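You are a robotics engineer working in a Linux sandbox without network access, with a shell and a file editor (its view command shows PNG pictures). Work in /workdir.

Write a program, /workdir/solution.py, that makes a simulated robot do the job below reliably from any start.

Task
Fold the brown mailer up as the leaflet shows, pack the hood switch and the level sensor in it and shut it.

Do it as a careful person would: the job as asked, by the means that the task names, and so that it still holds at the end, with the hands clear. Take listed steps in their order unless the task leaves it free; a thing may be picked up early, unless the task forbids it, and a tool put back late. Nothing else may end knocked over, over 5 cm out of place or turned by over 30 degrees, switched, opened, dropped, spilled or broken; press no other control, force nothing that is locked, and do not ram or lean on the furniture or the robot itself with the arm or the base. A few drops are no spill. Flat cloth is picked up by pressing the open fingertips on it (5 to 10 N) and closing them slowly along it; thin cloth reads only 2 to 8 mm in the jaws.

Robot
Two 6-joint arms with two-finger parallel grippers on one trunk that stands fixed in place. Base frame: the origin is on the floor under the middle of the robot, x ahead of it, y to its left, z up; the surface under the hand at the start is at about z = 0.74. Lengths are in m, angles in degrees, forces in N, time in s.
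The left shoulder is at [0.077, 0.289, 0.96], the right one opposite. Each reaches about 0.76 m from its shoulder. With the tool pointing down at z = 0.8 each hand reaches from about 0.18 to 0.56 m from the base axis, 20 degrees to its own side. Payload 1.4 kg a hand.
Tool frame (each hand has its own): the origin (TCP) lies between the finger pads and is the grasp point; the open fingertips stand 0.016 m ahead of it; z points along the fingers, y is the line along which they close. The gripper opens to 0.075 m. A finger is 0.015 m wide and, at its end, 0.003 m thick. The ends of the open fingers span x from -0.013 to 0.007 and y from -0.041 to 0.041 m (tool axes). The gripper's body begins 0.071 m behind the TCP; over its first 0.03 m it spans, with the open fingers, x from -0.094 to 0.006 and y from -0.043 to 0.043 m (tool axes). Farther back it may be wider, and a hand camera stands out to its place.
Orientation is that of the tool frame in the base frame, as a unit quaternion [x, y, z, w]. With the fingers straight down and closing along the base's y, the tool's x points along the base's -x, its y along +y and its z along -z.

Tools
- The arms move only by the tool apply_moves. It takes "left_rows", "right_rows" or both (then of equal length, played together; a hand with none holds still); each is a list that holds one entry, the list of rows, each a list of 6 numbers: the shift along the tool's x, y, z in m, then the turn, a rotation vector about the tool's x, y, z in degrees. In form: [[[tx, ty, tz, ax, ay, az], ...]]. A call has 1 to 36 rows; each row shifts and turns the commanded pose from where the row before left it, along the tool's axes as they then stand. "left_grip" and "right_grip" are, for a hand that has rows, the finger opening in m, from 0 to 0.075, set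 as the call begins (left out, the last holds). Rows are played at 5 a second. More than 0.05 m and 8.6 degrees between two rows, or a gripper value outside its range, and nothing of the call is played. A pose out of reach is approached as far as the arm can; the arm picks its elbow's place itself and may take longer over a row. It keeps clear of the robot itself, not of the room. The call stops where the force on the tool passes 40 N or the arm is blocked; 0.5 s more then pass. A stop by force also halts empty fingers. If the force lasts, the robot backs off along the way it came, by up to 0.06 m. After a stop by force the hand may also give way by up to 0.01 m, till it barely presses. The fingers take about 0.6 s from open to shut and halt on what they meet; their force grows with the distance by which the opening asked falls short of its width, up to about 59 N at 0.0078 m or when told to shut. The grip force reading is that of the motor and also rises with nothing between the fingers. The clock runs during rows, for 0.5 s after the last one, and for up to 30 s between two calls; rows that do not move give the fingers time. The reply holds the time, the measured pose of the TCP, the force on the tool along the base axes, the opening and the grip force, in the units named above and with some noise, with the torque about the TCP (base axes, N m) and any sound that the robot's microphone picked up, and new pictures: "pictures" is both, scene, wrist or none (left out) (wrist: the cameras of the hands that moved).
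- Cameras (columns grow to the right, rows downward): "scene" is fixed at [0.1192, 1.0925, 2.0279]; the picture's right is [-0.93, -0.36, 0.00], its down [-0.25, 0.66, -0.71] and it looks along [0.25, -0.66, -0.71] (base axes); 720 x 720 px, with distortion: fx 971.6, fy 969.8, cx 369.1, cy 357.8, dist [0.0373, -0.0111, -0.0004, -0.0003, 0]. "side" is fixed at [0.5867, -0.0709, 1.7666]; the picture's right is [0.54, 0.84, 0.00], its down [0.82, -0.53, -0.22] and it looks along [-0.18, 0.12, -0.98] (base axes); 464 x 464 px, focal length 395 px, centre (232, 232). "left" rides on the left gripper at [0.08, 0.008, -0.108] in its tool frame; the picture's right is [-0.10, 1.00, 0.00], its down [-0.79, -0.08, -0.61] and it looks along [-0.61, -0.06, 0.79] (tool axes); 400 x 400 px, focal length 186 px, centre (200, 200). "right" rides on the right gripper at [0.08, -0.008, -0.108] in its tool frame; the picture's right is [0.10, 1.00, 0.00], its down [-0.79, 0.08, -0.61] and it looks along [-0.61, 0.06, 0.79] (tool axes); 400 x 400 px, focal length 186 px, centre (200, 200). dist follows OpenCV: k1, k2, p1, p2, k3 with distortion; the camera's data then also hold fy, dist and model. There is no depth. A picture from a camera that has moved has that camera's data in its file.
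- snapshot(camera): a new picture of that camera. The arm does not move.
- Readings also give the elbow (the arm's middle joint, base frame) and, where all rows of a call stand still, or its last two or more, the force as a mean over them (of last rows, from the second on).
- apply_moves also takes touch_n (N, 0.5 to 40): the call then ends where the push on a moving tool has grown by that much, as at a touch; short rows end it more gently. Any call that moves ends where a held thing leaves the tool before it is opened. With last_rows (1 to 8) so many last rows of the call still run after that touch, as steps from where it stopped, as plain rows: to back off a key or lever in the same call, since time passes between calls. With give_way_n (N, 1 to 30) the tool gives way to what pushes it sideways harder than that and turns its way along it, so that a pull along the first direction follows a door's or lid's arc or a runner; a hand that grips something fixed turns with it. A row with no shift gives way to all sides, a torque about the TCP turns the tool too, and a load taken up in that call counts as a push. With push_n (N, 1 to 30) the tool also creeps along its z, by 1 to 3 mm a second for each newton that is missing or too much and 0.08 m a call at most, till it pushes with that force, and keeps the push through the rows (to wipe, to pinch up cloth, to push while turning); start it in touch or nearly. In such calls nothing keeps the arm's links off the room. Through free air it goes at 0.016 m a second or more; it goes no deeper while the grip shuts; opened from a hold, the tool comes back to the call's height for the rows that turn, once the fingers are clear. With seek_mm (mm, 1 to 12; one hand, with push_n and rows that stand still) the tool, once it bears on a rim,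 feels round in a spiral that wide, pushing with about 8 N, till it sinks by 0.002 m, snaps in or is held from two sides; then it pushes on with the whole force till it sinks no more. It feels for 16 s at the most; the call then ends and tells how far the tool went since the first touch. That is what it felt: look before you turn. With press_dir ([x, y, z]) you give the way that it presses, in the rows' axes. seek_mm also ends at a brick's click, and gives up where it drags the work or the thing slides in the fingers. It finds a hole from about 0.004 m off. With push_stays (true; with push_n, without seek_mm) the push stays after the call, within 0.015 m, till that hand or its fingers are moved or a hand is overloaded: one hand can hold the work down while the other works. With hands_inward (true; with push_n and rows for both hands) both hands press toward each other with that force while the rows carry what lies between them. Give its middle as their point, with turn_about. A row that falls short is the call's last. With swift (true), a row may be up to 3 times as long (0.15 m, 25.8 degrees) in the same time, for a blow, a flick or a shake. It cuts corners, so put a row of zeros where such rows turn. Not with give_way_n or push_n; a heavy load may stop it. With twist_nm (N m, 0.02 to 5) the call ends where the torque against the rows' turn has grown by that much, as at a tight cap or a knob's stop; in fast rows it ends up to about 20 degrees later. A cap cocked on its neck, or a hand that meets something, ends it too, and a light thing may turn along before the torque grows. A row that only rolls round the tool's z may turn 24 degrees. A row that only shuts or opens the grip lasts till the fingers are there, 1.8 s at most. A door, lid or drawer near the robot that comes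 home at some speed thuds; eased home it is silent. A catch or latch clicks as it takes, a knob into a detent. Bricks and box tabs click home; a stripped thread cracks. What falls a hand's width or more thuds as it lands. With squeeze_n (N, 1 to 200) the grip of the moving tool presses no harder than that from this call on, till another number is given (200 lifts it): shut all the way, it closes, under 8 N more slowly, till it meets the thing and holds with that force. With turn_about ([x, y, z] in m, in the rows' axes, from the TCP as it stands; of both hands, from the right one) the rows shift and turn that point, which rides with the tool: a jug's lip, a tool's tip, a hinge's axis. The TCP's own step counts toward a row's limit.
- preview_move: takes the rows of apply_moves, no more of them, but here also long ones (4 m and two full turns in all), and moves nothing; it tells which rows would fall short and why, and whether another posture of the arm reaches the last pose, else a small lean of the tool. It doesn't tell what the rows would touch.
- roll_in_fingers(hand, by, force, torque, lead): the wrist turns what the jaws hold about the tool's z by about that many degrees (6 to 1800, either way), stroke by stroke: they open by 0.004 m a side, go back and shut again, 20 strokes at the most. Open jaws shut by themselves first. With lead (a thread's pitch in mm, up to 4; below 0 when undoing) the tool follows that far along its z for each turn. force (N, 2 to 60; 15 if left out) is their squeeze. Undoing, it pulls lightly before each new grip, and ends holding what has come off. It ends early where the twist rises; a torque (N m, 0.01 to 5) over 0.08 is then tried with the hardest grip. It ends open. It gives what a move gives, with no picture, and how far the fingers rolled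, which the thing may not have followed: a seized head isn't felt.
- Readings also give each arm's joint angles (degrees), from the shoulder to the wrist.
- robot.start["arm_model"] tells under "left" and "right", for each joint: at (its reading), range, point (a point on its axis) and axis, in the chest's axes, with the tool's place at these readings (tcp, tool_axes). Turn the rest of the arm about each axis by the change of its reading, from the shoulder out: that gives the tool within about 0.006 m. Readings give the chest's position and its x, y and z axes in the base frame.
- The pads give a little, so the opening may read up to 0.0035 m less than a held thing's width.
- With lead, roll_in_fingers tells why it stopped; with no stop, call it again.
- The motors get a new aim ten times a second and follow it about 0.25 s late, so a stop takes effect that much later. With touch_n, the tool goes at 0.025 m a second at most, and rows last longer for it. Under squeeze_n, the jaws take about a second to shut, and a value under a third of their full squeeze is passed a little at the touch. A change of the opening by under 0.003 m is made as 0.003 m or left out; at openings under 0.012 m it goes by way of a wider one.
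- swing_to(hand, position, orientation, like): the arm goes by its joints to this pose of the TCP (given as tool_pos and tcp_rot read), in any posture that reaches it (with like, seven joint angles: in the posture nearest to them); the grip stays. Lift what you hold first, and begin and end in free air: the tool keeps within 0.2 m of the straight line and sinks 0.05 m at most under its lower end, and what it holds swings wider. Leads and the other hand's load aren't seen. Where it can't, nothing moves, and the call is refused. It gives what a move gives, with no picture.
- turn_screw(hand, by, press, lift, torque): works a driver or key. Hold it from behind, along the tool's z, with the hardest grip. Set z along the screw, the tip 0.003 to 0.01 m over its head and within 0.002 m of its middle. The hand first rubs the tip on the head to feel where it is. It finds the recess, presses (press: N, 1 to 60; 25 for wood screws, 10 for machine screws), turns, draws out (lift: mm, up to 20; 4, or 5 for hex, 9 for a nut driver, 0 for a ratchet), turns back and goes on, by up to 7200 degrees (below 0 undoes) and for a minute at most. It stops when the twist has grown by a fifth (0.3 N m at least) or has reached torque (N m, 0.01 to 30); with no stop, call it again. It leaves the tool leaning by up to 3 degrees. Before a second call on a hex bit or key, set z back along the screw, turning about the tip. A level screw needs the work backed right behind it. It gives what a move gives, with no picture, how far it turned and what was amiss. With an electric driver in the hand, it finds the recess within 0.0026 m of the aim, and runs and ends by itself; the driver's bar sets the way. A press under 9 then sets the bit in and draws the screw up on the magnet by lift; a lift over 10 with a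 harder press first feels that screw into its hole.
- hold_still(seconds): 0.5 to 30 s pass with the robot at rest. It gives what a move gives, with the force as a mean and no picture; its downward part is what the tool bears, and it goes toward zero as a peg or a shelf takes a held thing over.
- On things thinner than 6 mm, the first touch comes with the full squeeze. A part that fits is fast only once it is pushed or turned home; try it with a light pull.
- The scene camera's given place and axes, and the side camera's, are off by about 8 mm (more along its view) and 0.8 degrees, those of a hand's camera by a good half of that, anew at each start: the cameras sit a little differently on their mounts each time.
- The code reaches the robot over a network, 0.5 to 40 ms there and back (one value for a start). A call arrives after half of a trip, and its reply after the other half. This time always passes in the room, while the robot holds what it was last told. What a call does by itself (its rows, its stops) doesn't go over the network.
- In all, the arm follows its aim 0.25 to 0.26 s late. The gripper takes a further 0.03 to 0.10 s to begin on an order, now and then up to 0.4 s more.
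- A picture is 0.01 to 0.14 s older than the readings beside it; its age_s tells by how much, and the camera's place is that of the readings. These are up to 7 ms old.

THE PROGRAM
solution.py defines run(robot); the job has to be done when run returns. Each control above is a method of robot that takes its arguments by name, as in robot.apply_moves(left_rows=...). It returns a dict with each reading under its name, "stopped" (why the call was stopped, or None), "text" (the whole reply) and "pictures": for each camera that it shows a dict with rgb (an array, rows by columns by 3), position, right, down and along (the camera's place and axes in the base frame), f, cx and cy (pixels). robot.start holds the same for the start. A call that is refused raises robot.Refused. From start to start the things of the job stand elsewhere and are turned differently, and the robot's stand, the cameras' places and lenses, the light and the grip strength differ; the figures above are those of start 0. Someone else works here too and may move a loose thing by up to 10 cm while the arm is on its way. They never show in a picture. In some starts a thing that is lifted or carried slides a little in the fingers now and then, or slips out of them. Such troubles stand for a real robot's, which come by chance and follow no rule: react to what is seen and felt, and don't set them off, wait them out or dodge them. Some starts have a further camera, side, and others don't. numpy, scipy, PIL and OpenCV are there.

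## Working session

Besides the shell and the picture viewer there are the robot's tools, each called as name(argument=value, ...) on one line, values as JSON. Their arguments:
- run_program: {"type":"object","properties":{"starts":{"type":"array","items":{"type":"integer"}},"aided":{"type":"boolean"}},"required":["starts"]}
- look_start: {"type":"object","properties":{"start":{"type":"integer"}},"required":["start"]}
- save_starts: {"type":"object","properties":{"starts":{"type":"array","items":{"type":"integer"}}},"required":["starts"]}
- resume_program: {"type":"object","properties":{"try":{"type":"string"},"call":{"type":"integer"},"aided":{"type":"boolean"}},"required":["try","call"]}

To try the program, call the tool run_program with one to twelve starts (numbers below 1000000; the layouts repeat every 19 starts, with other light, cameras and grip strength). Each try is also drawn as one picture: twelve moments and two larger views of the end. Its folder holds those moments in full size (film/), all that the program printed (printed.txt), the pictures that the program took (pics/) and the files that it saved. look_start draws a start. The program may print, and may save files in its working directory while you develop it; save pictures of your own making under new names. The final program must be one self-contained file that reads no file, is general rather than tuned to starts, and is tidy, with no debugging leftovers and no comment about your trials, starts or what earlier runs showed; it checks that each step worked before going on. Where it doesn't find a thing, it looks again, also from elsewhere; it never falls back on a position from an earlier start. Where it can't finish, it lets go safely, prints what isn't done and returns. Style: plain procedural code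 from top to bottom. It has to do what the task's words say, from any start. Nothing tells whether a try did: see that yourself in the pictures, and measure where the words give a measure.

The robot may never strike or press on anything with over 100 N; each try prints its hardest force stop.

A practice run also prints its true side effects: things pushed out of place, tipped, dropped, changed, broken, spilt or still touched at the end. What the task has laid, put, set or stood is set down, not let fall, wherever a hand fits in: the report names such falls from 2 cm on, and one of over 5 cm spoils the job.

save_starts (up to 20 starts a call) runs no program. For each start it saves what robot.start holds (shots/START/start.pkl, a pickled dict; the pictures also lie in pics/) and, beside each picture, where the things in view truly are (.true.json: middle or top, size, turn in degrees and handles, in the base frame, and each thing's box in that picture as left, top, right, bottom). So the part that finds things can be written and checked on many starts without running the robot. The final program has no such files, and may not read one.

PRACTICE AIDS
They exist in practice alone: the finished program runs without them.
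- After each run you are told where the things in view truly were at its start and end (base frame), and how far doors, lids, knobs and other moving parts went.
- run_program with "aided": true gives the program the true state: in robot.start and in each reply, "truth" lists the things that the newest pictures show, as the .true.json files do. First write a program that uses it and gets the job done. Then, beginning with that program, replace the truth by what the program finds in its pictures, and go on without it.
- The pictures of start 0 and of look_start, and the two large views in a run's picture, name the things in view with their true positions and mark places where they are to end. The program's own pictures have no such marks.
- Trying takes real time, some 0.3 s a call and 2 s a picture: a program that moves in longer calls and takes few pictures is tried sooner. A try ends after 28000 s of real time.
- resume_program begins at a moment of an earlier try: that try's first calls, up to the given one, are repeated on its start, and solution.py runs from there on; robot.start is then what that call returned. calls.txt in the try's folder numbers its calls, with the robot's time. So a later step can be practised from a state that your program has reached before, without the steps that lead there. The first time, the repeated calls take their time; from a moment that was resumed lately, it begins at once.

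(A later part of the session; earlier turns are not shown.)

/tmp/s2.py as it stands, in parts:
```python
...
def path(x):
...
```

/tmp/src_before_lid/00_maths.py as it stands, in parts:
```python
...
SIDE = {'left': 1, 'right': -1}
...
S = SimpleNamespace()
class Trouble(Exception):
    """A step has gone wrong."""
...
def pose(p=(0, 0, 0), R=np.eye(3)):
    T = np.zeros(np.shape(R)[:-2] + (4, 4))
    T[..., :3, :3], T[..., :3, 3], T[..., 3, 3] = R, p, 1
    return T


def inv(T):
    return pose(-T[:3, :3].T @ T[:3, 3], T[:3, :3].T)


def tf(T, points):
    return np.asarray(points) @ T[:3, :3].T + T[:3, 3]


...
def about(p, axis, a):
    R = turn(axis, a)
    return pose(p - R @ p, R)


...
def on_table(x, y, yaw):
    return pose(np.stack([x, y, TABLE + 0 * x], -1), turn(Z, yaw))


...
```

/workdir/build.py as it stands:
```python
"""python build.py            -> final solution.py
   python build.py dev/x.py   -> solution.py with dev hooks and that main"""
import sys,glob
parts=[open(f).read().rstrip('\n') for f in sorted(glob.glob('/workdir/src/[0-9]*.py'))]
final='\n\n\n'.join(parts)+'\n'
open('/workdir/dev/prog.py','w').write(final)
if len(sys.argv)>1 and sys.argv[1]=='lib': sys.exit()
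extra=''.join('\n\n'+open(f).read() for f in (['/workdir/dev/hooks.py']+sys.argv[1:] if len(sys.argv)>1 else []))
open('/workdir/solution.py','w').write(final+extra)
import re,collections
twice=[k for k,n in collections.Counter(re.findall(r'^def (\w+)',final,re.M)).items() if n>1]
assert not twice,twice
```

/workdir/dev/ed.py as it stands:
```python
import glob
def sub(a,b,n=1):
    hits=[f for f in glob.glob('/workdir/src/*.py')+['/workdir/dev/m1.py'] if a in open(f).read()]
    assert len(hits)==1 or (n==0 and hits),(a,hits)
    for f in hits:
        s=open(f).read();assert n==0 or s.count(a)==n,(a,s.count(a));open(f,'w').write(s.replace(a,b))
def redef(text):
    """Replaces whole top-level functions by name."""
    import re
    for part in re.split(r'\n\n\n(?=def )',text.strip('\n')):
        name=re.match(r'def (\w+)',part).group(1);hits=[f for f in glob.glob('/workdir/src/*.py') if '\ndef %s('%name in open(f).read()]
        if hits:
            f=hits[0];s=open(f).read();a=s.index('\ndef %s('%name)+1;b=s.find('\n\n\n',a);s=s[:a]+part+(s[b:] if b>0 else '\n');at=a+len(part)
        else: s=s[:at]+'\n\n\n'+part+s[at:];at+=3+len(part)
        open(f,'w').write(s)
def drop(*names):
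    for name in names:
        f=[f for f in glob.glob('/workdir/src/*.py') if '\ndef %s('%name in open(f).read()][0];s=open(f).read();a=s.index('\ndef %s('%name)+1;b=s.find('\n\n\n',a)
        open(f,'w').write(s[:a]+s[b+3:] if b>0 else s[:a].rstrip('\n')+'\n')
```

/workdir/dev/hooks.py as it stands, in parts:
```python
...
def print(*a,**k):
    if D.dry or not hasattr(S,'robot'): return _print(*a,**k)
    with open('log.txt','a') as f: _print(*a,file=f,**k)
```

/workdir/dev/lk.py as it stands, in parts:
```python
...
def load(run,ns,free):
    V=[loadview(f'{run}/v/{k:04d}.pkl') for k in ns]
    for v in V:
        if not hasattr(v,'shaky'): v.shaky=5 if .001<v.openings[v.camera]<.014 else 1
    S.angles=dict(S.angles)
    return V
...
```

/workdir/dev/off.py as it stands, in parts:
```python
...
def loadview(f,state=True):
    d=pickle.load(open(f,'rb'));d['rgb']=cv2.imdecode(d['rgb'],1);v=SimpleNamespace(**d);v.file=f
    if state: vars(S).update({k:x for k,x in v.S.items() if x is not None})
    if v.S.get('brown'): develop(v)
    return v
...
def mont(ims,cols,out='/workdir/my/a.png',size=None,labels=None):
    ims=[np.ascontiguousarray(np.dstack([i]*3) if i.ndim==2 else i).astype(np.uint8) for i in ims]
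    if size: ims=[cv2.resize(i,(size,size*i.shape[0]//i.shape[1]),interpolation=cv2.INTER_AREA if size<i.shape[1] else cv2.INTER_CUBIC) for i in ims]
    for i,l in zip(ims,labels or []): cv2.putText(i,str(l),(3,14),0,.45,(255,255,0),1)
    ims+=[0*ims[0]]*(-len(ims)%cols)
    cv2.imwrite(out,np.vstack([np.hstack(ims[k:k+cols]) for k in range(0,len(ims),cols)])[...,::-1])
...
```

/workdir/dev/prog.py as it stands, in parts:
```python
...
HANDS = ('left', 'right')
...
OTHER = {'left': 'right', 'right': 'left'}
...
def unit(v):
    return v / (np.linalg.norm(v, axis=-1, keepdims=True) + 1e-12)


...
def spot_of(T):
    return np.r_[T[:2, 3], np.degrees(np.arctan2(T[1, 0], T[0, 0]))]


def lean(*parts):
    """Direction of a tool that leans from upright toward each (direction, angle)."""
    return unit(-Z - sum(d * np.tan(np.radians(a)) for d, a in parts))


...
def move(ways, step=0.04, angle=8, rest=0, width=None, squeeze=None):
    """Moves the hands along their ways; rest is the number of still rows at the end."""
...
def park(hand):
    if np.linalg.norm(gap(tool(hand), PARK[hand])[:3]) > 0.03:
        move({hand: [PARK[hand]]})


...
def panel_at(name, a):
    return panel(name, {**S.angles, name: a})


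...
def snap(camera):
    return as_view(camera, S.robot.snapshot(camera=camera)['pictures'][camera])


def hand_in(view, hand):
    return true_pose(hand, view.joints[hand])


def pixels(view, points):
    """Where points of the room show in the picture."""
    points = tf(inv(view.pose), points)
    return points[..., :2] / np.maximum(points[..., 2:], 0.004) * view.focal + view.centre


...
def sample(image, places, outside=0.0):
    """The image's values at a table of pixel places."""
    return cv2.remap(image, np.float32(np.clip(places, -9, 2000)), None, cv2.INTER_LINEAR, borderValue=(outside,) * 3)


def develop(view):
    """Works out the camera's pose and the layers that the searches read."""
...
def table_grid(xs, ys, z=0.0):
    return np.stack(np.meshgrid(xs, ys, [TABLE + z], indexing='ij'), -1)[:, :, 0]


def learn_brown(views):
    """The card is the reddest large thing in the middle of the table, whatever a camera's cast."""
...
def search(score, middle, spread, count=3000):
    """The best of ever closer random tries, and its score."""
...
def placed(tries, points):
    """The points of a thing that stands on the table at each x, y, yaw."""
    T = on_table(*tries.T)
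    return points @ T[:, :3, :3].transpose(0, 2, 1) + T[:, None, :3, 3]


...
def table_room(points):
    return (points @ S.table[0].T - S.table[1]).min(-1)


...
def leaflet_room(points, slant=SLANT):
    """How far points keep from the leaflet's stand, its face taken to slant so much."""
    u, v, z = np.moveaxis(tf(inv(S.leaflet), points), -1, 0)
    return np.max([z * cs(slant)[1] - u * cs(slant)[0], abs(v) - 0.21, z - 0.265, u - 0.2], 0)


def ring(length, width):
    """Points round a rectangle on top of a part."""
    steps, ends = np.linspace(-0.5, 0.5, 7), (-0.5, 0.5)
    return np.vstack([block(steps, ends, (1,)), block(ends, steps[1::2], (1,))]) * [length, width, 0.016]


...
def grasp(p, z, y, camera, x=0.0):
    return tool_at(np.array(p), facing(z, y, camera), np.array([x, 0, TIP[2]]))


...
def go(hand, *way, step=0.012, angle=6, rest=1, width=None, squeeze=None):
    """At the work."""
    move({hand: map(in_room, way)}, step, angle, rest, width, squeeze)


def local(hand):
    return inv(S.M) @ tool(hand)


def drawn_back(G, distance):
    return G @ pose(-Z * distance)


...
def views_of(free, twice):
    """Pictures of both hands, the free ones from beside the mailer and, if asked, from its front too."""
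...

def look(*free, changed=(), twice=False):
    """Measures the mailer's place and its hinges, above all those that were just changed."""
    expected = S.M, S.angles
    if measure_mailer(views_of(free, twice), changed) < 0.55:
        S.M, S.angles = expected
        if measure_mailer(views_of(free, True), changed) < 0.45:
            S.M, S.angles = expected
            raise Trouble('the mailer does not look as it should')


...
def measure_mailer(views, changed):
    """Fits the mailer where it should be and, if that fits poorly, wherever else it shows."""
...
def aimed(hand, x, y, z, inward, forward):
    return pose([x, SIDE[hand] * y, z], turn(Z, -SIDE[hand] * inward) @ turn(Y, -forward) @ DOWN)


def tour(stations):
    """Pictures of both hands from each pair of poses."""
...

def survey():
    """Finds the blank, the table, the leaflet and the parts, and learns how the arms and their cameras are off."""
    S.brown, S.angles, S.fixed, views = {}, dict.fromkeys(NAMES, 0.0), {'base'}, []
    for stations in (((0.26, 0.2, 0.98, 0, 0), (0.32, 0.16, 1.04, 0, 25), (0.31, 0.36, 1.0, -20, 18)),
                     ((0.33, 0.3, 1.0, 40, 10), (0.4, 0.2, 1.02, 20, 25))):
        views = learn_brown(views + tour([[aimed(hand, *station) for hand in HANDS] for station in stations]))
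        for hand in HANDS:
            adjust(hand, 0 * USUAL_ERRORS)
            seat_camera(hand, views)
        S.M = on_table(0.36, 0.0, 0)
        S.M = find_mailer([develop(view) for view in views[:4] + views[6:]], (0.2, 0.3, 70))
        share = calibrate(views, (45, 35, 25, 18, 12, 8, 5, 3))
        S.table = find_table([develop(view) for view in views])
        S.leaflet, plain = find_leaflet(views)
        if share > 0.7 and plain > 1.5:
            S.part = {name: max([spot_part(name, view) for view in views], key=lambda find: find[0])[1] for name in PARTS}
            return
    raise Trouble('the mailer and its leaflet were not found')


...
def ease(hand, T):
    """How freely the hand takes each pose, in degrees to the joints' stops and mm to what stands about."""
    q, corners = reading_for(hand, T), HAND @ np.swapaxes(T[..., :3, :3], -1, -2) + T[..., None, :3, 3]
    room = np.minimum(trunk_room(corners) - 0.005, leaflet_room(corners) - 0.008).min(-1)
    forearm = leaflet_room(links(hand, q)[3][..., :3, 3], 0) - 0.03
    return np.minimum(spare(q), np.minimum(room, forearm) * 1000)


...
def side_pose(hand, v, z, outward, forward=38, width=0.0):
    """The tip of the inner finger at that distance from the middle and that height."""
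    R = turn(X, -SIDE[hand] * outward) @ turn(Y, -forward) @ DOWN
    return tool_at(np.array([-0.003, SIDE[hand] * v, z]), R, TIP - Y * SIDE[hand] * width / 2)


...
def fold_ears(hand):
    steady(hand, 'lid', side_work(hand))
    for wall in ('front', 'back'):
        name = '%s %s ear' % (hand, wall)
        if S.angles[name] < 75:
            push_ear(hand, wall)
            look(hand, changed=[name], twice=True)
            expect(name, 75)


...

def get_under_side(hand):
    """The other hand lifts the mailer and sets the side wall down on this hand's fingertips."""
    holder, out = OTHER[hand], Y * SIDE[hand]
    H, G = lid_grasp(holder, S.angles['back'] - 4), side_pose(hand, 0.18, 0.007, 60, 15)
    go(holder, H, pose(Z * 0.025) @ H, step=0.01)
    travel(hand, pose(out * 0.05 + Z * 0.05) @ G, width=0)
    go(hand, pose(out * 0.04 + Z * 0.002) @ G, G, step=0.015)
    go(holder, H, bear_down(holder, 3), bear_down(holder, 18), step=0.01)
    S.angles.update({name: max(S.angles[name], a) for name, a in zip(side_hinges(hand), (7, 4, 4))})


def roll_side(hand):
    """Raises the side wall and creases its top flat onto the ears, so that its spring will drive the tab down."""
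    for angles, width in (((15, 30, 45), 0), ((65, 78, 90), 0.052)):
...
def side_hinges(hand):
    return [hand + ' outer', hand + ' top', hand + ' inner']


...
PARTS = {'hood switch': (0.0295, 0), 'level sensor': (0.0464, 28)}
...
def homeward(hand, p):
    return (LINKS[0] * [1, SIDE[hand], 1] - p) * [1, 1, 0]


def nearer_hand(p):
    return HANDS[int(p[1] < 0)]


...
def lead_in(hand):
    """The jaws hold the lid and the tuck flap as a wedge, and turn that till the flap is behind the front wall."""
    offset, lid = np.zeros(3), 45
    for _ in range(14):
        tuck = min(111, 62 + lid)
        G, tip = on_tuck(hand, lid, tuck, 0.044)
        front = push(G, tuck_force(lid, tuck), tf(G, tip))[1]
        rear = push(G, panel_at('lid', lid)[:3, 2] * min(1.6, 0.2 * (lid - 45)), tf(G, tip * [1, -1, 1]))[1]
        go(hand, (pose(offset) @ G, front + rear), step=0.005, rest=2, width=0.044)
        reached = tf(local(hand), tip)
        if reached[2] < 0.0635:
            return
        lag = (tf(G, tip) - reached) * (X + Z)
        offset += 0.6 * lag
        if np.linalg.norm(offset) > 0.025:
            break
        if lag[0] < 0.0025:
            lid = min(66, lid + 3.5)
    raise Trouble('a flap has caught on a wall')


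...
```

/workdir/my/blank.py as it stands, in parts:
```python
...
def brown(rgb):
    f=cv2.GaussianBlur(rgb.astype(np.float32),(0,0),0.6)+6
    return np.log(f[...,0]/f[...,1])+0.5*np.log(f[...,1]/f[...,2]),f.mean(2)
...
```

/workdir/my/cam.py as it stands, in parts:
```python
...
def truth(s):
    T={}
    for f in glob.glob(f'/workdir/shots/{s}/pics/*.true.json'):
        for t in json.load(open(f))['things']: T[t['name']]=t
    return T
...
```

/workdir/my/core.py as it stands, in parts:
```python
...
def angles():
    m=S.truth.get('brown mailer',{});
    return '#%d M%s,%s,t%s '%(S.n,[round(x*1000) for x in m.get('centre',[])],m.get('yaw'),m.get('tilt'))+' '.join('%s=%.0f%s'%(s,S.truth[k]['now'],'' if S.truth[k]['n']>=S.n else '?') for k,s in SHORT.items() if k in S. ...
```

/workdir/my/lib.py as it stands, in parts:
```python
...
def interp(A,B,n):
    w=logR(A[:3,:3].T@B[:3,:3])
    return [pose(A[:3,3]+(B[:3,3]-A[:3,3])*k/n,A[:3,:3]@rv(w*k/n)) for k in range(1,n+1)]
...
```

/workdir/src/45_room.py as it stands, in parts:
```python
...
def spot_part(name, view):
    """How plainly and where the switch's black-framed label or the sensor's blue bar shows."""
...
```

```bash
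cd /workdir && PYTHONPATH=dev python - <<'E'
from ed import *
sub("def look(*free, changed=(), twice=False):","def look(*free, changed=()):")
sub("if measure_mailer(views_of(free, twice), changed) < 0.55:","if measure_mailer(views_of(free, bool(changed)), changed) < 0.55:")
sub(", twice=True)",")",0)
sub("""    go(holder, H, pose(Z * 0.025) @ H, step=0.01)
""","""    go(holder, H, pose(Z * 0.028) @ about(H[:3, 3], X, 4 * SIDE[hand]) @ H, step=0.01)
""")
sub("side_pose(hand, 0.18, 0.007, 60, 15)","side_pose(hand, 0.177, 0.008, 60, 15)")
sub("""    S.angles.update({name: max(S.angles[name], a) for name, a in zip(side_hinges(hand), (7, 4, 4))})
""","""    S.angles.update({name: max(S.angles[name], a) for name, a in zip(side_hinges(hand), (7, 4, 4))})
    look()
    if sum(S.angles[name] for name in side_hinges(hand)) < 5:
        raise Trouble('the %s side wall does not lie on the fingertips' % hand)
""")
sub("""        get_under_side(hand)
        look()
""","""        get_under_side(hand)
""")
sub("tuck = min(111, 62 + lid)","tuck = min(113, 64 + lid)")
sub("""        reached = tf(local(hand), tip)
        if reached[2] < 0.0635:
            return
""","""        reached, behind = tf(local(hand), tip * np.array([[1, 1, 1], [1, -1, 1]]))
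        if reached[2] < 0.0635 and tf(inv(panel_at('lid', 66)), behind)[2] > 0:
            return
""")
sub("lid = min(66, lid + 3.5)","lid = min(69.5, lid + 3.5)")
E
grep -n "def about" -A6 src/00_maths.py; grep -n "def panel_at" -A3 src/*.py; grep -n "def finger" -A5 src/*.py | head -8; cat src/70_parts.py
```

```text
64:def about(p, axis, a):
65-    R = turn(axis, a)
66-    return pose(p - R @ p, R)
67-
68-
69-def gap(A, B):
70-    """Shift and rotation vector that lead from B to A."""
src/20_model.py:44:def panel_at(name, a):
src/20_model.py-45-    return panel(name, {**S.angles, name: a})
src/20_model.py-46-
src/20_model.py-47-
src/00_maths.py:108:def finger(R, toward, width, x=0.004):
src/00_maths.py-109-    """Tip of the finger that lies toward that direction, in the tool's axes."""
src/00_maths.py-110-    return np.array([x, np.sign(R[:, 1] @ toward) * width / 2, TIP[2]])
--
src/40_calibrate.py:3:def fingertip(view, side):
src/40_calibrate.py-4-    """The pixel of the dark apex on one side of a hand's picture, and how well it stands out."""
src/40_calibrate.py-5-    left = 172 + 55 * side
src/40_calibrate.py-6-    patch = cv2.resize(np.exp(view.light[135:225, left:left + 60]), None, fx=4, fy=4, interpolation=cv2.INTER_CUBIC)
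# ---------------------------------------------------------------- the two parts

# name: the width that the jaws read, and the turn of the grip from the long axis
PARTS = {'hood switch': (0.0295, 0), 'level sensor': (0.0464, 28)}
PACK_LEAN = 36


def homeward(hand, p):
    return (LINKS[0] * [1, SIDE[hand], 1] - p) * [1, 1, 0]


def nearer_hand(p):
    return HANDS[int(p[1] < 0)]


def find_part(name):
    """Looks from close above, first where the part was last seen and then ever farther from there."""
    last = S.part[name][:3, 3]
    places = [last] + sorted(block((0.32, 0.52), (-0.5, -0.24, 0.24, 0.5), (TABLE,)),
                             key=lambda p: np.linalg.norm(p - last))
    for p in places:
        for _ in range(2):
            hand = nearer_hand(p)
            home = homeward(hand, p)
            slant = np.interp(np.linalg.norm(home), [0.3, 0.6], [0, 35])
            park(OTHER[hand])
            move({hand: [drawn_back(grasp(p, lean((unit(home), slant)), np.cross(Z, home), home), 0.14)]},
                 rest=2, width=0.075, squeeze=200)
            plain, T = spot_part(name, develop(snap(hand)))
            if plain < 0.3:
                break
            if np.linalg.norm(T[:3, 3] - p) < 0.06 and plain > 0.45:
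                S.part[name] = T
                return T
            p = T[:3, 3]
    raise Trouble('the %s was not found' % name)


def part_grasp(bearing, slant):
    """In the frame of the part's label."""
    toward = np.r_[cs(bearing), 0]
    return grasp(Z * 0.003 - toward * slant / 7000, lean((toward, slant)), np.cross(Z, toward), toward, 0.002)


def best_grasp(name, hand, T, slants):
    options = [part_grasp(end + way * PARTS[name][1], slant) for slant in slants for end in (0, 180) for way in (1, -1)]
    eases = [np.minimum(np.minimum(ease(hand, T @ G), ease(hand, T @ pose(Z * 0.08) @ G)), 25) for G in options]
    return np.array(options)[np.argmax(eases, 0)], np.max(eases, 0)


def rake(hand, p):
    """Draws a part that lies too far off nearer, with the fingertips behind it."""
    home = unit(homeward(hand, p))
    G = grasp(p - home * 0.055 + Z * 0.004, lean((home, 33)), np.cross(Z, home), home, 0.007)
    move({hand: [pose(Z * 0.05) @ G]}, width=0.02, squeeze=200)
    move({hand: [G, pose(home * 0.11) @ G, pose(home * 0.1 + Z * 0.06) @ G]}, 0.012)


def holds(hand, name):
    return -0.005 < opening(hand) - PARTS[name][0] < 0.009


def pick(name, slants):
    """Takes hold of the part where it lies; tells with which hand, and the grasp."""
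    for _ in range(5):
        T = find_part(name)
        hand = nearer_hand(T[:3, 3])
        G, easy = best_grasp(name, hand, T, slants)
        if easy < 8:
            rake(hand, T[:3, 3])
            continue
        move({hand: [T @ pose(Z * 0.05) @ G]})
        move({hand: [T @ G]}, 0.015, rest=1)
        grip(hand, 0, 5, 30)
        if holds(hand, name):
            return hand, G
        let_go(hand, 0.075)
        move({hand: [T @ pose(Z * 0.07) @ G]})
    raise Trouble('the %s could not be picked up' % name)


def set_aside(name):
    """Moves the part out of the way of the blank and the hands, to where it is easily picked up later."""
    for _ in range(3):
        if abs(find_part(name)[1, 3]) > 0.42:
            break
        hand, G = pick(name, (0, 20, PACK_LEAN))
        T = S.part[name]

        def score(tries):
            there = on_table(*tries.T)
            return softest([ease(hand, there @ G), best_grasp(name, hand, there, (PACK_LEAN,))[1],
                            table_room(there[:, :3, 3]) * 250, (abs(tries[:, 1]) - 0.4) * 400])

        there = on_table(*search(score, (0.42, SIDE[hand] * 0.44, spot_of(T)[2]), (0.1, 0.04, 60), 500)[0])
        move({hand: [T @ pose(Z * 0.012) @ G, there @ pose(Z * 0.012) @ G, there @ G]}, 0.02, rest=1)
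        if holds(hand, name):
            S.part[name] = there
        let_go(hand, 0.075)
        move({hand: [there @ pose(Z * 0.07) @ G]})


def over_floor(v, z):
    return pose([-0.002 - z / 20, v, CARD + z]) @ part_grasp(180, PACK_LEAN)


def put_in(name):
    """Sets the part down in the mailer, beside whatever lies there already."""
    work = [(hand, over_floor(SIDE[hand] * 0.035, z)) for hand in HANDS for z in (0, 0.08)]
    if min(ease(hand, S.M @ G) for hand, G in work) < 4:
        steady('left', 'lid', work + holding('right'))
    for hand in HANDS:
        release(hand)
    hand, G = pick(name, (PACK_LEAN,))
    taken = S.packed.mean() if len(S.packed) else -SIDE[hand] * 0.031
    v = np.clip(taken - np.copysign(0.064, taken), -0.038, 0.038)
    beside = pose(-X * 0.02) @ over_floor(SIDE[hand] * 0.18, 0.012)
    look(OTHER[hand])
    S.holds[hand] = 'part'
    go(hand, inv(S.M) @ S.part[name] @ pose(Z * 0.012) @ G, beside, step=0.025)
    if holds(hand, name):
        go(hand, pose(Z * 0.066) @ beside, over_floor(v, 0.078), step=0.03)
        look()
    if holds(hand, name):
        go(hand, over_floor(v, 0.07), over_floor(v, 0))
    S.part[name] = pose(tool(hand)[:3, 3] * [1, 1, 0] + Z * TABLE)
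    S.holds[hand] = None
    let_go(hand, opening(hand) + 0.012)
    go(hand, pose([-0.004, 0, 0.09]) @ local(hand), step=0.025, rest=0)


def labels_inside():
    """Looks into the mailer; tells how far to the left each pale patch of 2 by 2 mm on its floor lies."""
    hand = nearer_hand(S.M[:3, 3])
    park(OTHER[hand])
    go(hand, poke(hand, [-0.025, -SIDE[hand] * 0.03, 0.12], 100, 12, 5), step=0.04, angle=8, rest=2, width=0.075)
    view = snap(hand)
    measure_mailer([view], ())
    floor = table_grid(np.arange(-0.04, 0.04, 0.002), np.arange(-0.07, 0.07, 0.002), 0.019 - TABLE)
    hue, light, clear = [sample(layer, pixels(view, tf(S.M, floor))) for layer in (view.hue, view.light, view.clear)]
    return floor[(hue < S.brown[hand] - 0.2) & (light > np.percentile(light, 30)) & (clear > 0.5), 1]


def in_mailer(T):
    return all(abs(tf(inv(S.M), T[:3, 3]))[:2] < FLOOR[-1, :2])


def pack(name):
    if not in_mailer(S.part[name]):
        put_in(name)
    labels = labels_inside()
    if len(labels) < len(S.packed) + 130 and not in_mailer(find_part(name)):
        raise Trouble('the %s is not in the mailer' % name)
    S.packed = labels
```

```bash
cd /workdir && cat > /tmp/t4.py <<'E'
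exec(open('/workdir/dev/off.py').read())
V=[loadview(f) for f in sorted(glob.glob('runs/121_start93/v/*.pkl')) if 313<int(f[-8:-4])<356]
print([round(tf(inv(panel_at('lid',66)),np.array([x,0,z])/1000)[2]*1000,1) for x,z in((5,79),(4,77),(2,76),(1,76),(2,73))])
out=[]
for v in V:
    p,T=spot_part('level sensor',develop(v));out.append('%d %s %.2f %.2f %.2f'%(v.n,v.camera[0],p,*T[:2,3]))
print(out)
print(pickle.load(open('runs/121_start93/st/packl.pkl','rb'))[0]['part'])
mont([v.rgb for v in V],6,size=260,labels=out)
E
python /tmp/t4.py; sed -n '/def spot_part/,$p' src/45_room.py
```

```text
[np.float64(-2.2), np.float64(0.0), np.float64(1.7), np.float64(2.1), np.float64(4.5)]
def spot_part(name, view):
    """How plainly and where the switch's black-framed label or the sensor's blue bar shows."""
    dark = name == 'hood switch'
    layer = view.light if dark else 2.5 * np.minimum(view.hue, S.brown[view.camera] - 0.4)
    if not dark:
        layer = np.where(view.light > np.median(view.light) - 0.6, layer, layer.max())

    def contrast(tries):
        def level(length, width, caution=0):
            values = sample(layer, pixels(view, placed(tries, ring(length, width))))
            return values.mean(1) + caution * values.std(1)

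        if dark:
            return np.minimum(level(0.029, 0.013, -1), level(0.08, 0.065) + 0.1) - level(0.044, 0.027, 0.6)
        return level(0.034, 0.018) - level(0.021, 0.006)

    grid = table_grid(np.arange(0.12, 0.8, 0.003), np.arange(-0.7, 0.7, 0.003), 0.016)
    places = pixels(view, grid)
    usable = (sample(view.clear, places) > 0.9) & (table_room(grid) > 0.008) & (leaflet_room(grid) > 0)
    seen = sample(layer, places)
    mark = np.float32(np.clip(np.median(np.r_[seen[usable], 0]) - seen - (0.5 if dark else 0.1), 0, 1) * usable)
    mark = cv2.GaussianBlur(mark, (0, 0), 5 if dark else 2) - cv2.GaussianBlur(mark, (0, 0), 12)
    mark *= cv2.erode(np.uint8(usable), np.ones((9, 9))) / np.linalg.norm(grid - view.pose[:3, 3], axis=-1)
    finds = []
    for _ in range(4):
        p = grid.reshape(-1, 3)[mark.argmax()]
        finds.append(search(contrast, np.r_[p[:2], 0], (0.025, 0.025, 100), 1500))
        mark[np.linalg.norm(grid - p, axis=-1) < 0.05] = -1
    best, plain = max(finds, key=lambda find: find[1])
    return plain, on_table(*best)Traceback (most recent call last):
  File "/tmp/t4.py", line 6, in <module>
    p,T=spot_part('level sensor',develop(v));out.append('%d %s %.2f %.2f %.2f'%(v.n,v.camera[0],p,*T[:2,3]))
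        ~~~~~~~~~^^^^^^^^^^^^^^^^^^^^^^^^^^^
  File "/workdir/dev/prog.py", line 844, in spot_part
    usable = (sample(view.clear, places) > 0.9) & (table_room(grid) > 0.008) & (leaflet_room(grid) > 0)
                                                   ~~~~~~~~~~^^^^^^
  File "/workdir/dev/prog.py", line 802, in table_room
    return (points @ S.table[0].T - S.table[1]).min(-1)
                     ^^^^^^^
AttributeError: 'types.SimpleNamespace' object has no attribute 'table'
```

View /workdir/my/a.png

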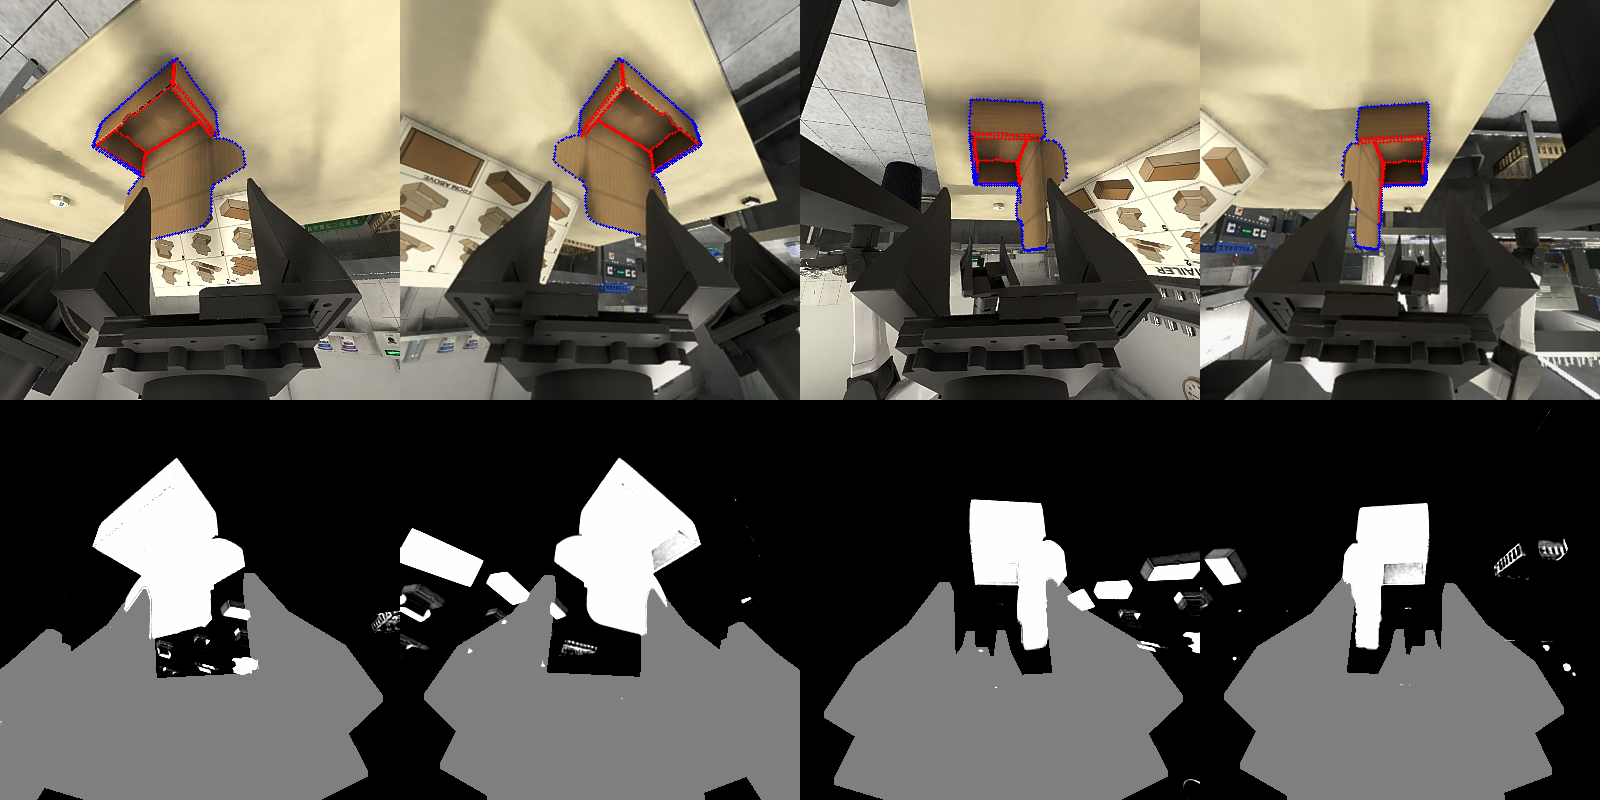

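```bash
cd /workdir && sed -i "s/panel_at('lid', 66)), behind)/panel_at('lid', 67.5)), behind)/" src/75_lid.py && cat > /tmp/t4.py <<'E'
exec(open('/workdir/dev/off.py').read())
vars(S).update(pickle.load(open('runs/121_start93/st/packl.pkl','rb'))[0]);print(S.part['level sensor'][:2,3])
V=[loadview(f) for f in sorted(glob.glob('runs/121_start93/v/*.pkl')) if 313<int(f[-8:-4])<356]
out=[]
for v in V:
    p,T=spot_part('level sensor',develop(v));out.append('%d %s %.2f %.2f %.2f'%(v.n,v.camera[0],p,*T[:2,3]))
print(V[-1].truth['level sensor']['centre'])
mont([v.rgb for v in V],6,size=260,labels=out)
E
python /tmp/t4.py
```

```text
[ 0.346 -0.485]
[0.347, -0.477, 0.748]
```

View /workdir/my/a.png

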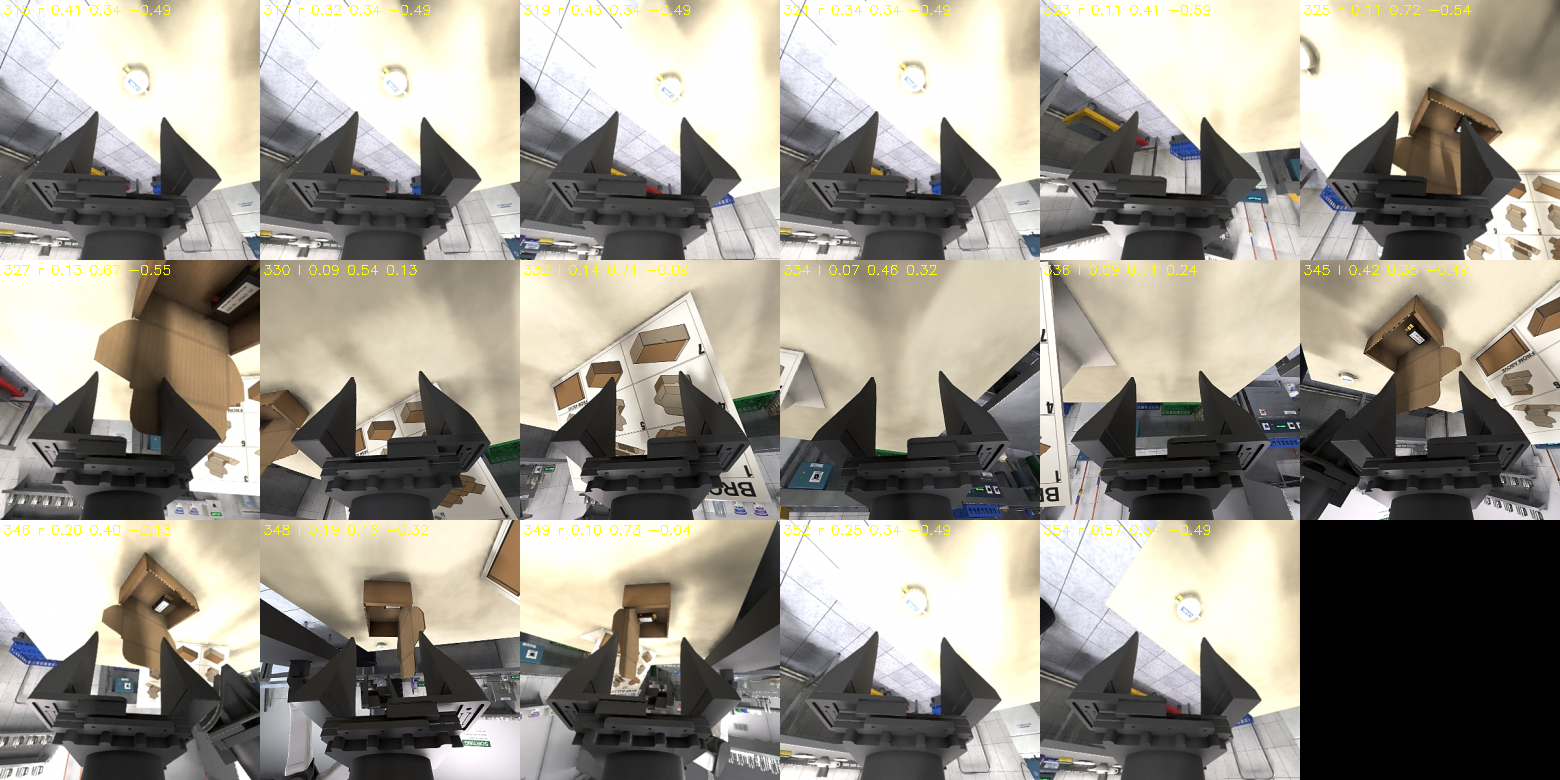

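```bash
cd /workdir && cat > /tmp/t5.py <<'E'
exec(open('/workdir/dev/off.py').read())
good={k:[] for k in PARTS};bad={k:[] for k in PARTS}
for run in sorted(glob.glob('runs/121_*')+glob.glob('runs/119_*')):
    vars(S).update(pickle.load(open(run+'/st/asideh.pkl','rb'))[0])
    for m in pickle.load(open(run+'/moves.pkl','rb')):
        f=run+'/v/%04d.pkl'%(m['n']+1)
        if m['who'][0]!='find_part' or not os.path.exists(f): continue
        v=loadview(f)
        for k in PARTS:
            p,T=spot_part(k,v);c=np.array(v.truth[k]['centre'][:2]) if k in v.truth else np.zeros(2)
            e=np.linalg.norm(T[:2,3]-c);aim=tf(hand_in(v,v.camera),[0,0,.156])[:2]
            near=np.linalg.norm(T[:2,3]-aim)<.06
            if e<.025:
                if near: good[k].append((round(float(p),2),run[-3:]))
            else: bad[k].append((round(float(p),2),run[-3:],v.n,bool(near)))
for k in PARTS: print(k,len(good[k]),sorted(good[k])[:14],'\n bad',len(bad[k]),sorted(bad[k])[-6:],'\n near',sorted(b for b in bad[k] if b[3])[-6:])
E
time python /tmp/t5.py
```

```text
hood switch 92 [(0.74, 't72'), (0.75, '102'), (0.75, 't97'), (0.75, 't97'), (0.76, 't72'), (0.78, '102'), (0.81, 't66'), (0.82, 't98'), (0.85, 't66'), (0.85, 't98'), (0.86, 't66'), (0.86, 't98'), (0.87, 't97'), (0.87, 't98')] 
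 bad 101 [(0.18, '101', 27, True), (0.18, 't82', 26, True), (0.19, 't82', 24, True), (0.19, 't98', 27, True), (0.2, 't93', 25, True), (0.2, 't98', 25, True)] 
 near [(0.18, '101', 27, True), (0.18, 't82', 26, True), (0.19, 't82', 24, True), (0.19, 't98', 27, True), (0.2, 't93', 25, True), (0.2, 't98', 25, True)]
level sensor 91 [(0.23, '101'), (0.25, '101'), (0.25, 't93'), (0.27, 't93'), (0.32, 't93'), (0.34, 't93'), (0.41, 't93'), (0.43, 't93'), (0.46, 't93'), (0.46, 't95'), (0.48, 't82'), (0.5, 't82'), (0.57, 't93'), (0.58, 't95')] 
 bad 102 [(0.36, 't83', 12, False), (0.38, 't73', 22, False), (0.38, 't85', 28, True), (0.39, 't75', 12, False), (0.46, 't67', 11, False), (0.48, 't67', 13, False)] 
 near [(0.29, 't71', 22, True), (0.29, 't82', 11, True), (0.31, 't67', 21, True), (0.33, 't85', 12, True), (0.35, 't85', 14, True), (0.38, 't85', 28, True)]
real	0m25.711s
user	0m25.696s
sys	0m0.493s
```

```bash
cd /workdir && cat > /tmp/t6.py <<'E'
exec(open('/workdir/dev/off.py').read())
rows=[];k='level sensor'
for run in sorted(glob.glob('runs/121_*')+glob.glob('runs/119_*')+glob.glob('runs/10[0-9]_*')):
    if not os.path.exists(run+'/st/asideh.pkl'): continue
    st=pickle.load(open(run+'/st/asideh.pkl','rb'))[0]
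    for m in pickle.load(open(run+'/moves.pkl','rb')):
        f=run+'/v/%04d.pkl'%(m['n']+1)
        if m['who'][0]=='find_part' and os.path.exists(f): rows.append((f,st['table'],st['leaflet']))
pickle.dump(rows,open('/tmp/partviews.pkl','wb'));print(len(rows))
E
python /tmp/t6.py; cat > dev/ps.py <<'E'
exec(open('/workdir/dev/off.py').read())
k='level sensor';good=[];bad=[];errs=[]
for f,S.table,S.leaflet in pickle.load(open('/tmp/partviews.pkl','rb')):
    v=loadview(f);p,T=spot_part(k,v);t=v.truth.get(k);c=np.array(t['centre']) if t else np.zeros(3)
    aim=tf(hand_in(v,v.camera),[0,0,.156])[:2];e=np.linalg.norm(T[:2,3]-c[:2])
    def crop(c): return sample(v.rgb,pixels(v,table_grid(c[0]+np.arange(-.04,.04,.0005),c[1]+np.arange(-.04,.04,.0005),.016)))
    lab='%.2f %s'%(p,f.split('start')[1].replace('/v/0',' ')[:-4])
    if np.linalg.norm(aim-c[:2])<.06 and t['n']>=v.n-1:
        good.append((p*(e<.025),lab+' %.0f'%(e*1000),crop(c)));errs.append((spot_of(T)[2]-t['yaw']+90)%180-90)
    if e>.03: bad.append((p,lab,crop(T[:3,3])))
good.sort(key=lambda r:r[0]);bad.sort(key=lambda r:-r[0]);print(len(good),np.percentile([g[0] for g in good],[0,2,5,10,50]),len(bad),np.percentile([g[0] for g in bad],[50,90,95,98,100]),np.percentile(np.abs(errs),[50,90,98,100]))
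R=good[:16]+good[-2:]+bad[:9];mont([r[2] for r in R],9,labels=[r[1] for r in R])
E
python dev/ps.py; grep -n "def ring" -A6 src/45_room.py
```

```text
298
139 [0.232 0.263 0.4   0.576 1.213] 153 [0.229 0.346 0.381 0.398 0.476] [ 0.681  2.422 12.612 74.215]
48:def ring(length, width):
49-    """Points round a rectangle on top of a part."""
50-    steps, ends = np.linspace(-0.5, 0.5, 7), (-0.5, 0.5)
51-    return np.vstack([block(steps, ends, (1,)), block(ends, steps[1::2], (1,))]) * [length, width, 0.016]
52-
53-
54-def spot_part(name, view):
```

View /workdir/my/a.png

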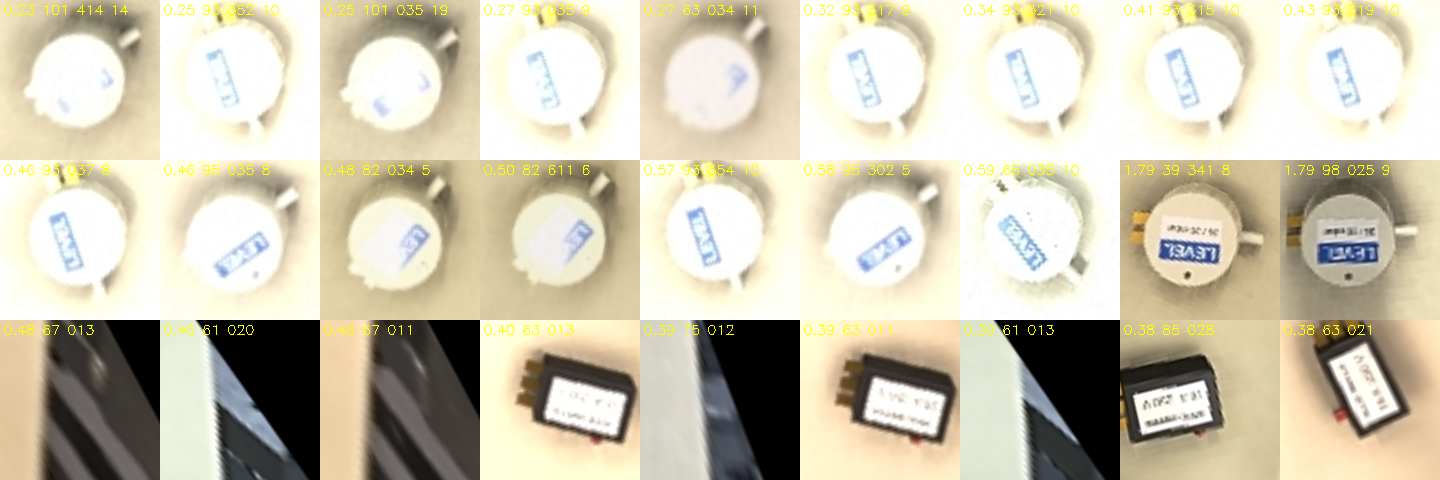

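```bash
cd /workdir && PYTHONPATH=dev python - <<'E'
from ed import *
redef('''def spot_part(name, view):
    """How plainly and where the switch's black-framed label or the sensor's blue bar shows."""
    switch, dark = name == 'hood switch', np.float32(view.light < np.median(view.light) - 0.6)
    layer = view.light if switch else 2.5 * np.minimum(view.hue + 9 * dark, S.brown[view.camera] - 0.4)

    def contrast(tries):
        def level(length, width, caution=0, image=layer):
            values = sample(image, pixels(view, placed(tries, ring(length, width))), float(image is dark))
            return values.mean(1) + caution * values.std(1)

        if switch:
            return np.minimum(level(0.029, 0.013, -1), level(0.08, 0.065) + 0.1) - level(0.044, 0.027, 0.6)
        return level(0.034, 0.018) - level(0.021, 0.006) - 0.6 * level(0.036, 0.02, 1, dark)

    grid = table_grid(np.arange(0.12, 0.8, 0.003), np.arange(-0.7, 0.7, 0.003), 0.016)
    places = pixels(view, grid)
    usable = (sample(view.clear, places) > 0.9) & (table_room(grid) > 0.008) & (leaflet_room(grid) > 0)
    seen = sample(layer, places)
    mark = np.float32(np.clip(np.median(np.r_[seen[usable], 0]) - seen - (0.5 if switch else 0.1), 0, 1) * usable)
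    mark = cv2.GaussianBlur(mark, (0, 0), 5 if switch else 2) - cv2.GaussianBlur(mark, (0, 0), 12)
    mark *= cv2.erode(np.uint8(usable), np.ones((9, 9))) / np.linalg.norm(grid - view.pose[:3, 3], axis=-1)
    finds = []
    for _ in range(4):
        p = grid.reshape(-1, 3)[mark.argmax()]
        finds.append(search(contrast, np.r_[p[:2], 0], (0.025, 0.025, 100), 1500))
        mark[np.linalg.norm(grid - p, axis=-1) < 0.05] = -1
    best, plain = max(finds, key=lambda find: find[1])
    return plain, on_table(*best)
''')
E
python dev/ps.py; cat > /tmp/t7.py <<'E'
exec(open('/workdir/dev/off.py').read())
for run in sorted(glob.glob('runs/121_*')+glob.glob('runs/119_*')):
    st=pickle.load(open(run+'/st/asideh.pkl','rb'))[0];V=[loadview(f) for f in sorted(glob.glob(run+'/v/*'))[:6]];vars(S).update(st);out=[]
    for k in PARTS:
        F=[spot_part(k,develop(v)) for v in V];c=np.array(V[-1].truth[k]['centre'][:2])
        out+=['%.2f/%.2f'%(max([0]+[p for p,T in F if np.linalg.norm(T[:2,3]-c)<.03]),max([0]+[p for p,T in F if np.linalg.norm(T[:2,3]-c)>=.03]))]
    print(run[-3:],*out,end=' | ')
E
python /tmp/t7.py; grep -n "^PARK" -A2 src/*.py; grep -n "def facing" -A7 src/00_maths.py; grep -n "def lean" -A4 src/00_maths.py
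```

```text
139 [0.232 0.263 0.4   0.576 1.213] 153 [0.121 0.206 0.243 0.274 0.33 ] [ 0.657  2.422 12.612 74.215]
t66 0.56/0.00 0.98/0.16 | t67 0.73/0.00 0.80/0.25 | t68 0.95/0.03 1.09/0.15 | t69 1.11/0.09 1.26/0.06 | t70 0.93/0.14 1.14/0.10 | t71 0.58/0.09 0.88/0.18 | t72 0.63/0.14 1.72/0.44 | t73 0.97/0.11 1.45/0.17 | t75 1.27/0.03 0.83/0.18 | t82 0.87/0.14 0.58/0.25 | t83 0.72/0.10 0.74/0.09 | t84 1.11/0.15 1.05/0.20 | 101 1.09/0.13 0.66/0.18 | 102 0.42/0.11 0.89/0.10 | 103 0.73/0.16 1.51/0.16 | t85 0.75/0.04 1.01/0.22 | t86 0.77/0.11 1.12/0.15 | t88 1.12/0.09 1.29/0.05 | t92 0.80/0.03 1.70/0.17 | t93 1.14/0.17 1.22/0.07 | t95 0.75/0.05 0.56/0.13 | t96 0.73/0.02 1.10/0.16 | t97 0.46/0.10 1.16/0.11 | t98 0.47/0.25 1.39/0.15 | src/10_arm.py:12:PARK = {hand: pose([0.3, SIDE[hand] * 0.36, 0.97], DOWN) for hand in HANDS}
src/10_arm.py-13-
src/10_arm.py-14-
98:def facing(z, y, camera):
99-    """Tool axes: fingers along z, closing along y, the hand's camera toward that side."""
100-    y = unit(y) * np.sign(np.cross(y, z) @ camera)
101-    return np.c_[np.cross(y, unit(z)), y, unit(z)]
102-
103-
104-def tool_at(p, R, tip=TIP):
105-    return pose(p - R @ tip, R)
93:def lean(*parts):
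94-    """Direction of a tool that leans from upright toward each (direction, angle)."""
95-    return unit(-Z - sum(d * np.tan(np.radians(a)) for d, a in parts))
96-
97-
```

View /workdir/my/a.png

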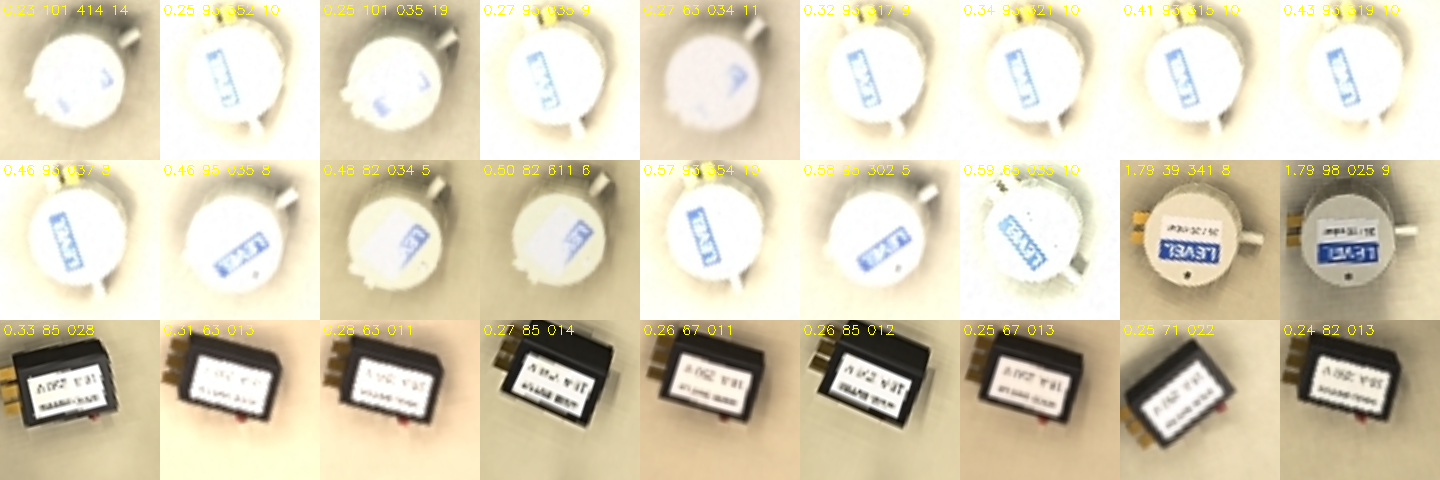

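```bash
cd /workdir && PYTHONPATH=dev python - <<'E'
from ed import *
sub("ring(length, width))), float(image is dark))","ring(length, width))))")
sub("""        return level(0.034, 0.018) - level(0.021, 0.006) - 0.6 * level(0.036, 0.02, 1, dark)
""","""        framed = level(0.021, 0.006, 0, view.light) - level(0.034, 0.018, -1, view.light)
        return level(0.034, 0.018) - level(0.021, 0.006) - np.maximum(framed - 0.1, 0)
""")
sub("""def survey():""","""def overview(stations=((0.26, 0.2, 0.98, 0, 0), (0.32, 0.16, 1.04, 0, 25), (0.31, 0.36, 1.0, -20, 18))):
    return tour([[aimed(hand, *station) for hand in HANDS] for station in stations])


def other_overview():
    return overview(((0.33, 0.3, 1.0, 40, 10), (0.4, 0.2, 1.02, 20, 25)))


def survey():""")
sub("""    for stations in (((0.26, 0.2, 0.98, 0, 0), (0.32, 0.16, 1.04, 0, 25), (0.31, 0.36, 1.0, -20, 18)),
                     ((0.33, 0.3, 1.0, 40, 10), (0.4, 0.2, 1.02, 20, 25))):
        views = learn_brown(views + tour([[aimed(hand, *station) for hand in HANDS] for station in stations]))
""","""    for look_about in (overview, other_overview):
        views = learn_brown(views + look_about())
""")
sub("{name: max([spot_part(name, view) for view in views], key=lambda find: find[0])[1] for name in PARTS}","{name: plainest(name, views)[1] for name in PARTS}")
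redef('''def find_part(name):
    """Looks from close above where the part was last seen, and else wherever an overview of the table shows it."""
    p = S.part[name][:3, 3]
    for look_about in (None, overview, other_overview):
        if look_about:
            park(nearer_hand(p))
            p = plainest(name, look_about())[1][:3, 3]
        views = []
        for swing in (0, -25, 25, -45):
            views.append(view_from_above(p, swing))
            plain, T = plainest(name, views)
            if plain > 0.45 - 0.04 * len(views) and np.linalg.norm(T[:3, 3] - p) < 0.06:
                S.part[name] = T
                return T
            if plain > 0.25 and np.linalg.norm(T[:3, 3] - p) >= 0.06:
                p, views = T[:3, 3], []
    raise Trouble('the %s was not found' % name)
''')
sub("def find_part(name):",'''def view_from_above(p, swing):
    """A picture of this place, with the camera swung so far round it, since a label may glare from one side."""
    hand = nearer_hand(p)
    home = unit(homeward(hand, p))
    slant = np.interp(np.linalg.norm(homeward(hand, p)), [0.3, 0.6], [0, 35])
    G = grasp(p, lean((home, slant)), np.cross(Z, home), home) @ about(0 * Z, Z, swing * SIDE[hand])
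    park(OTHER[hand])
    move({hand: [max([pose(home * back) @ drawn_back(G, 0.14) for back in (0, 0.05, 0.1)],
                     key=lambda T: min(ease(hand, T), 0))]}, rest=2, width=0.075, squeeze=200)
    return snap(hand)


def find_part(name):''')
import re
s=open('src/45_room.py').read()
s=s.rstrip('\n')+'''


def plainest(name, views):
    return max([spot_part(name, develop(view)) for view in views], key=lambda find: find[0])
'''
open('src/45_room.py','w').write(s)
E
python dev/ps.py; python /tmp/t7.py
```

```text
139 [0.    0.24  0.4   0.576 1.213] 154 [0.117 0.18  0.199 0.235 0.251] [ 0.608  2.482  8.805 75.464]
t66 0.56/0.00 0.98/0.14 | t67 0.73/0.00 0.80/0.15 | t68 0.95/0.03 1.09/0.11 | t69 1.11/0.09 1.26/0.06 | t70 0.93/0.14 1.14/0.05 | t71 0.58/0.09 0.88/0.09 | t72 0.63/0.14 1.72/0.79 | t73 0.97/0.11 1.44/0.17 | t75 1.27/0.03 0.83/0.18 | t82 0.87/0.14 0.58/0.12 | t83 0.72/0.10 0.74/0.05 | t84 1.11/0.15 1.05/0.09 | 101 1.09/0.13 0.66/0.12 | 102 0.42/0.11 0.89/0.04 | 103 0.73/0.16 1.51/0.07 | t85 0.75/0.04 1.01/0.15 | t86 0.77/0.11 1.12/0.16 | t88 1.12/0.09 1.29/0.04 | t92 0.80/0.03 1.77/0.17 | t93 1.14/0.17 1.22/0.09 | t95 0.75/0.05 0.62/0.12 | t96 0.73/0.02 1.10/0.11 | t97 0.46/0.10 1.16/0.10 | t98 0.47/0.25 1.39/0.15 | 
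```

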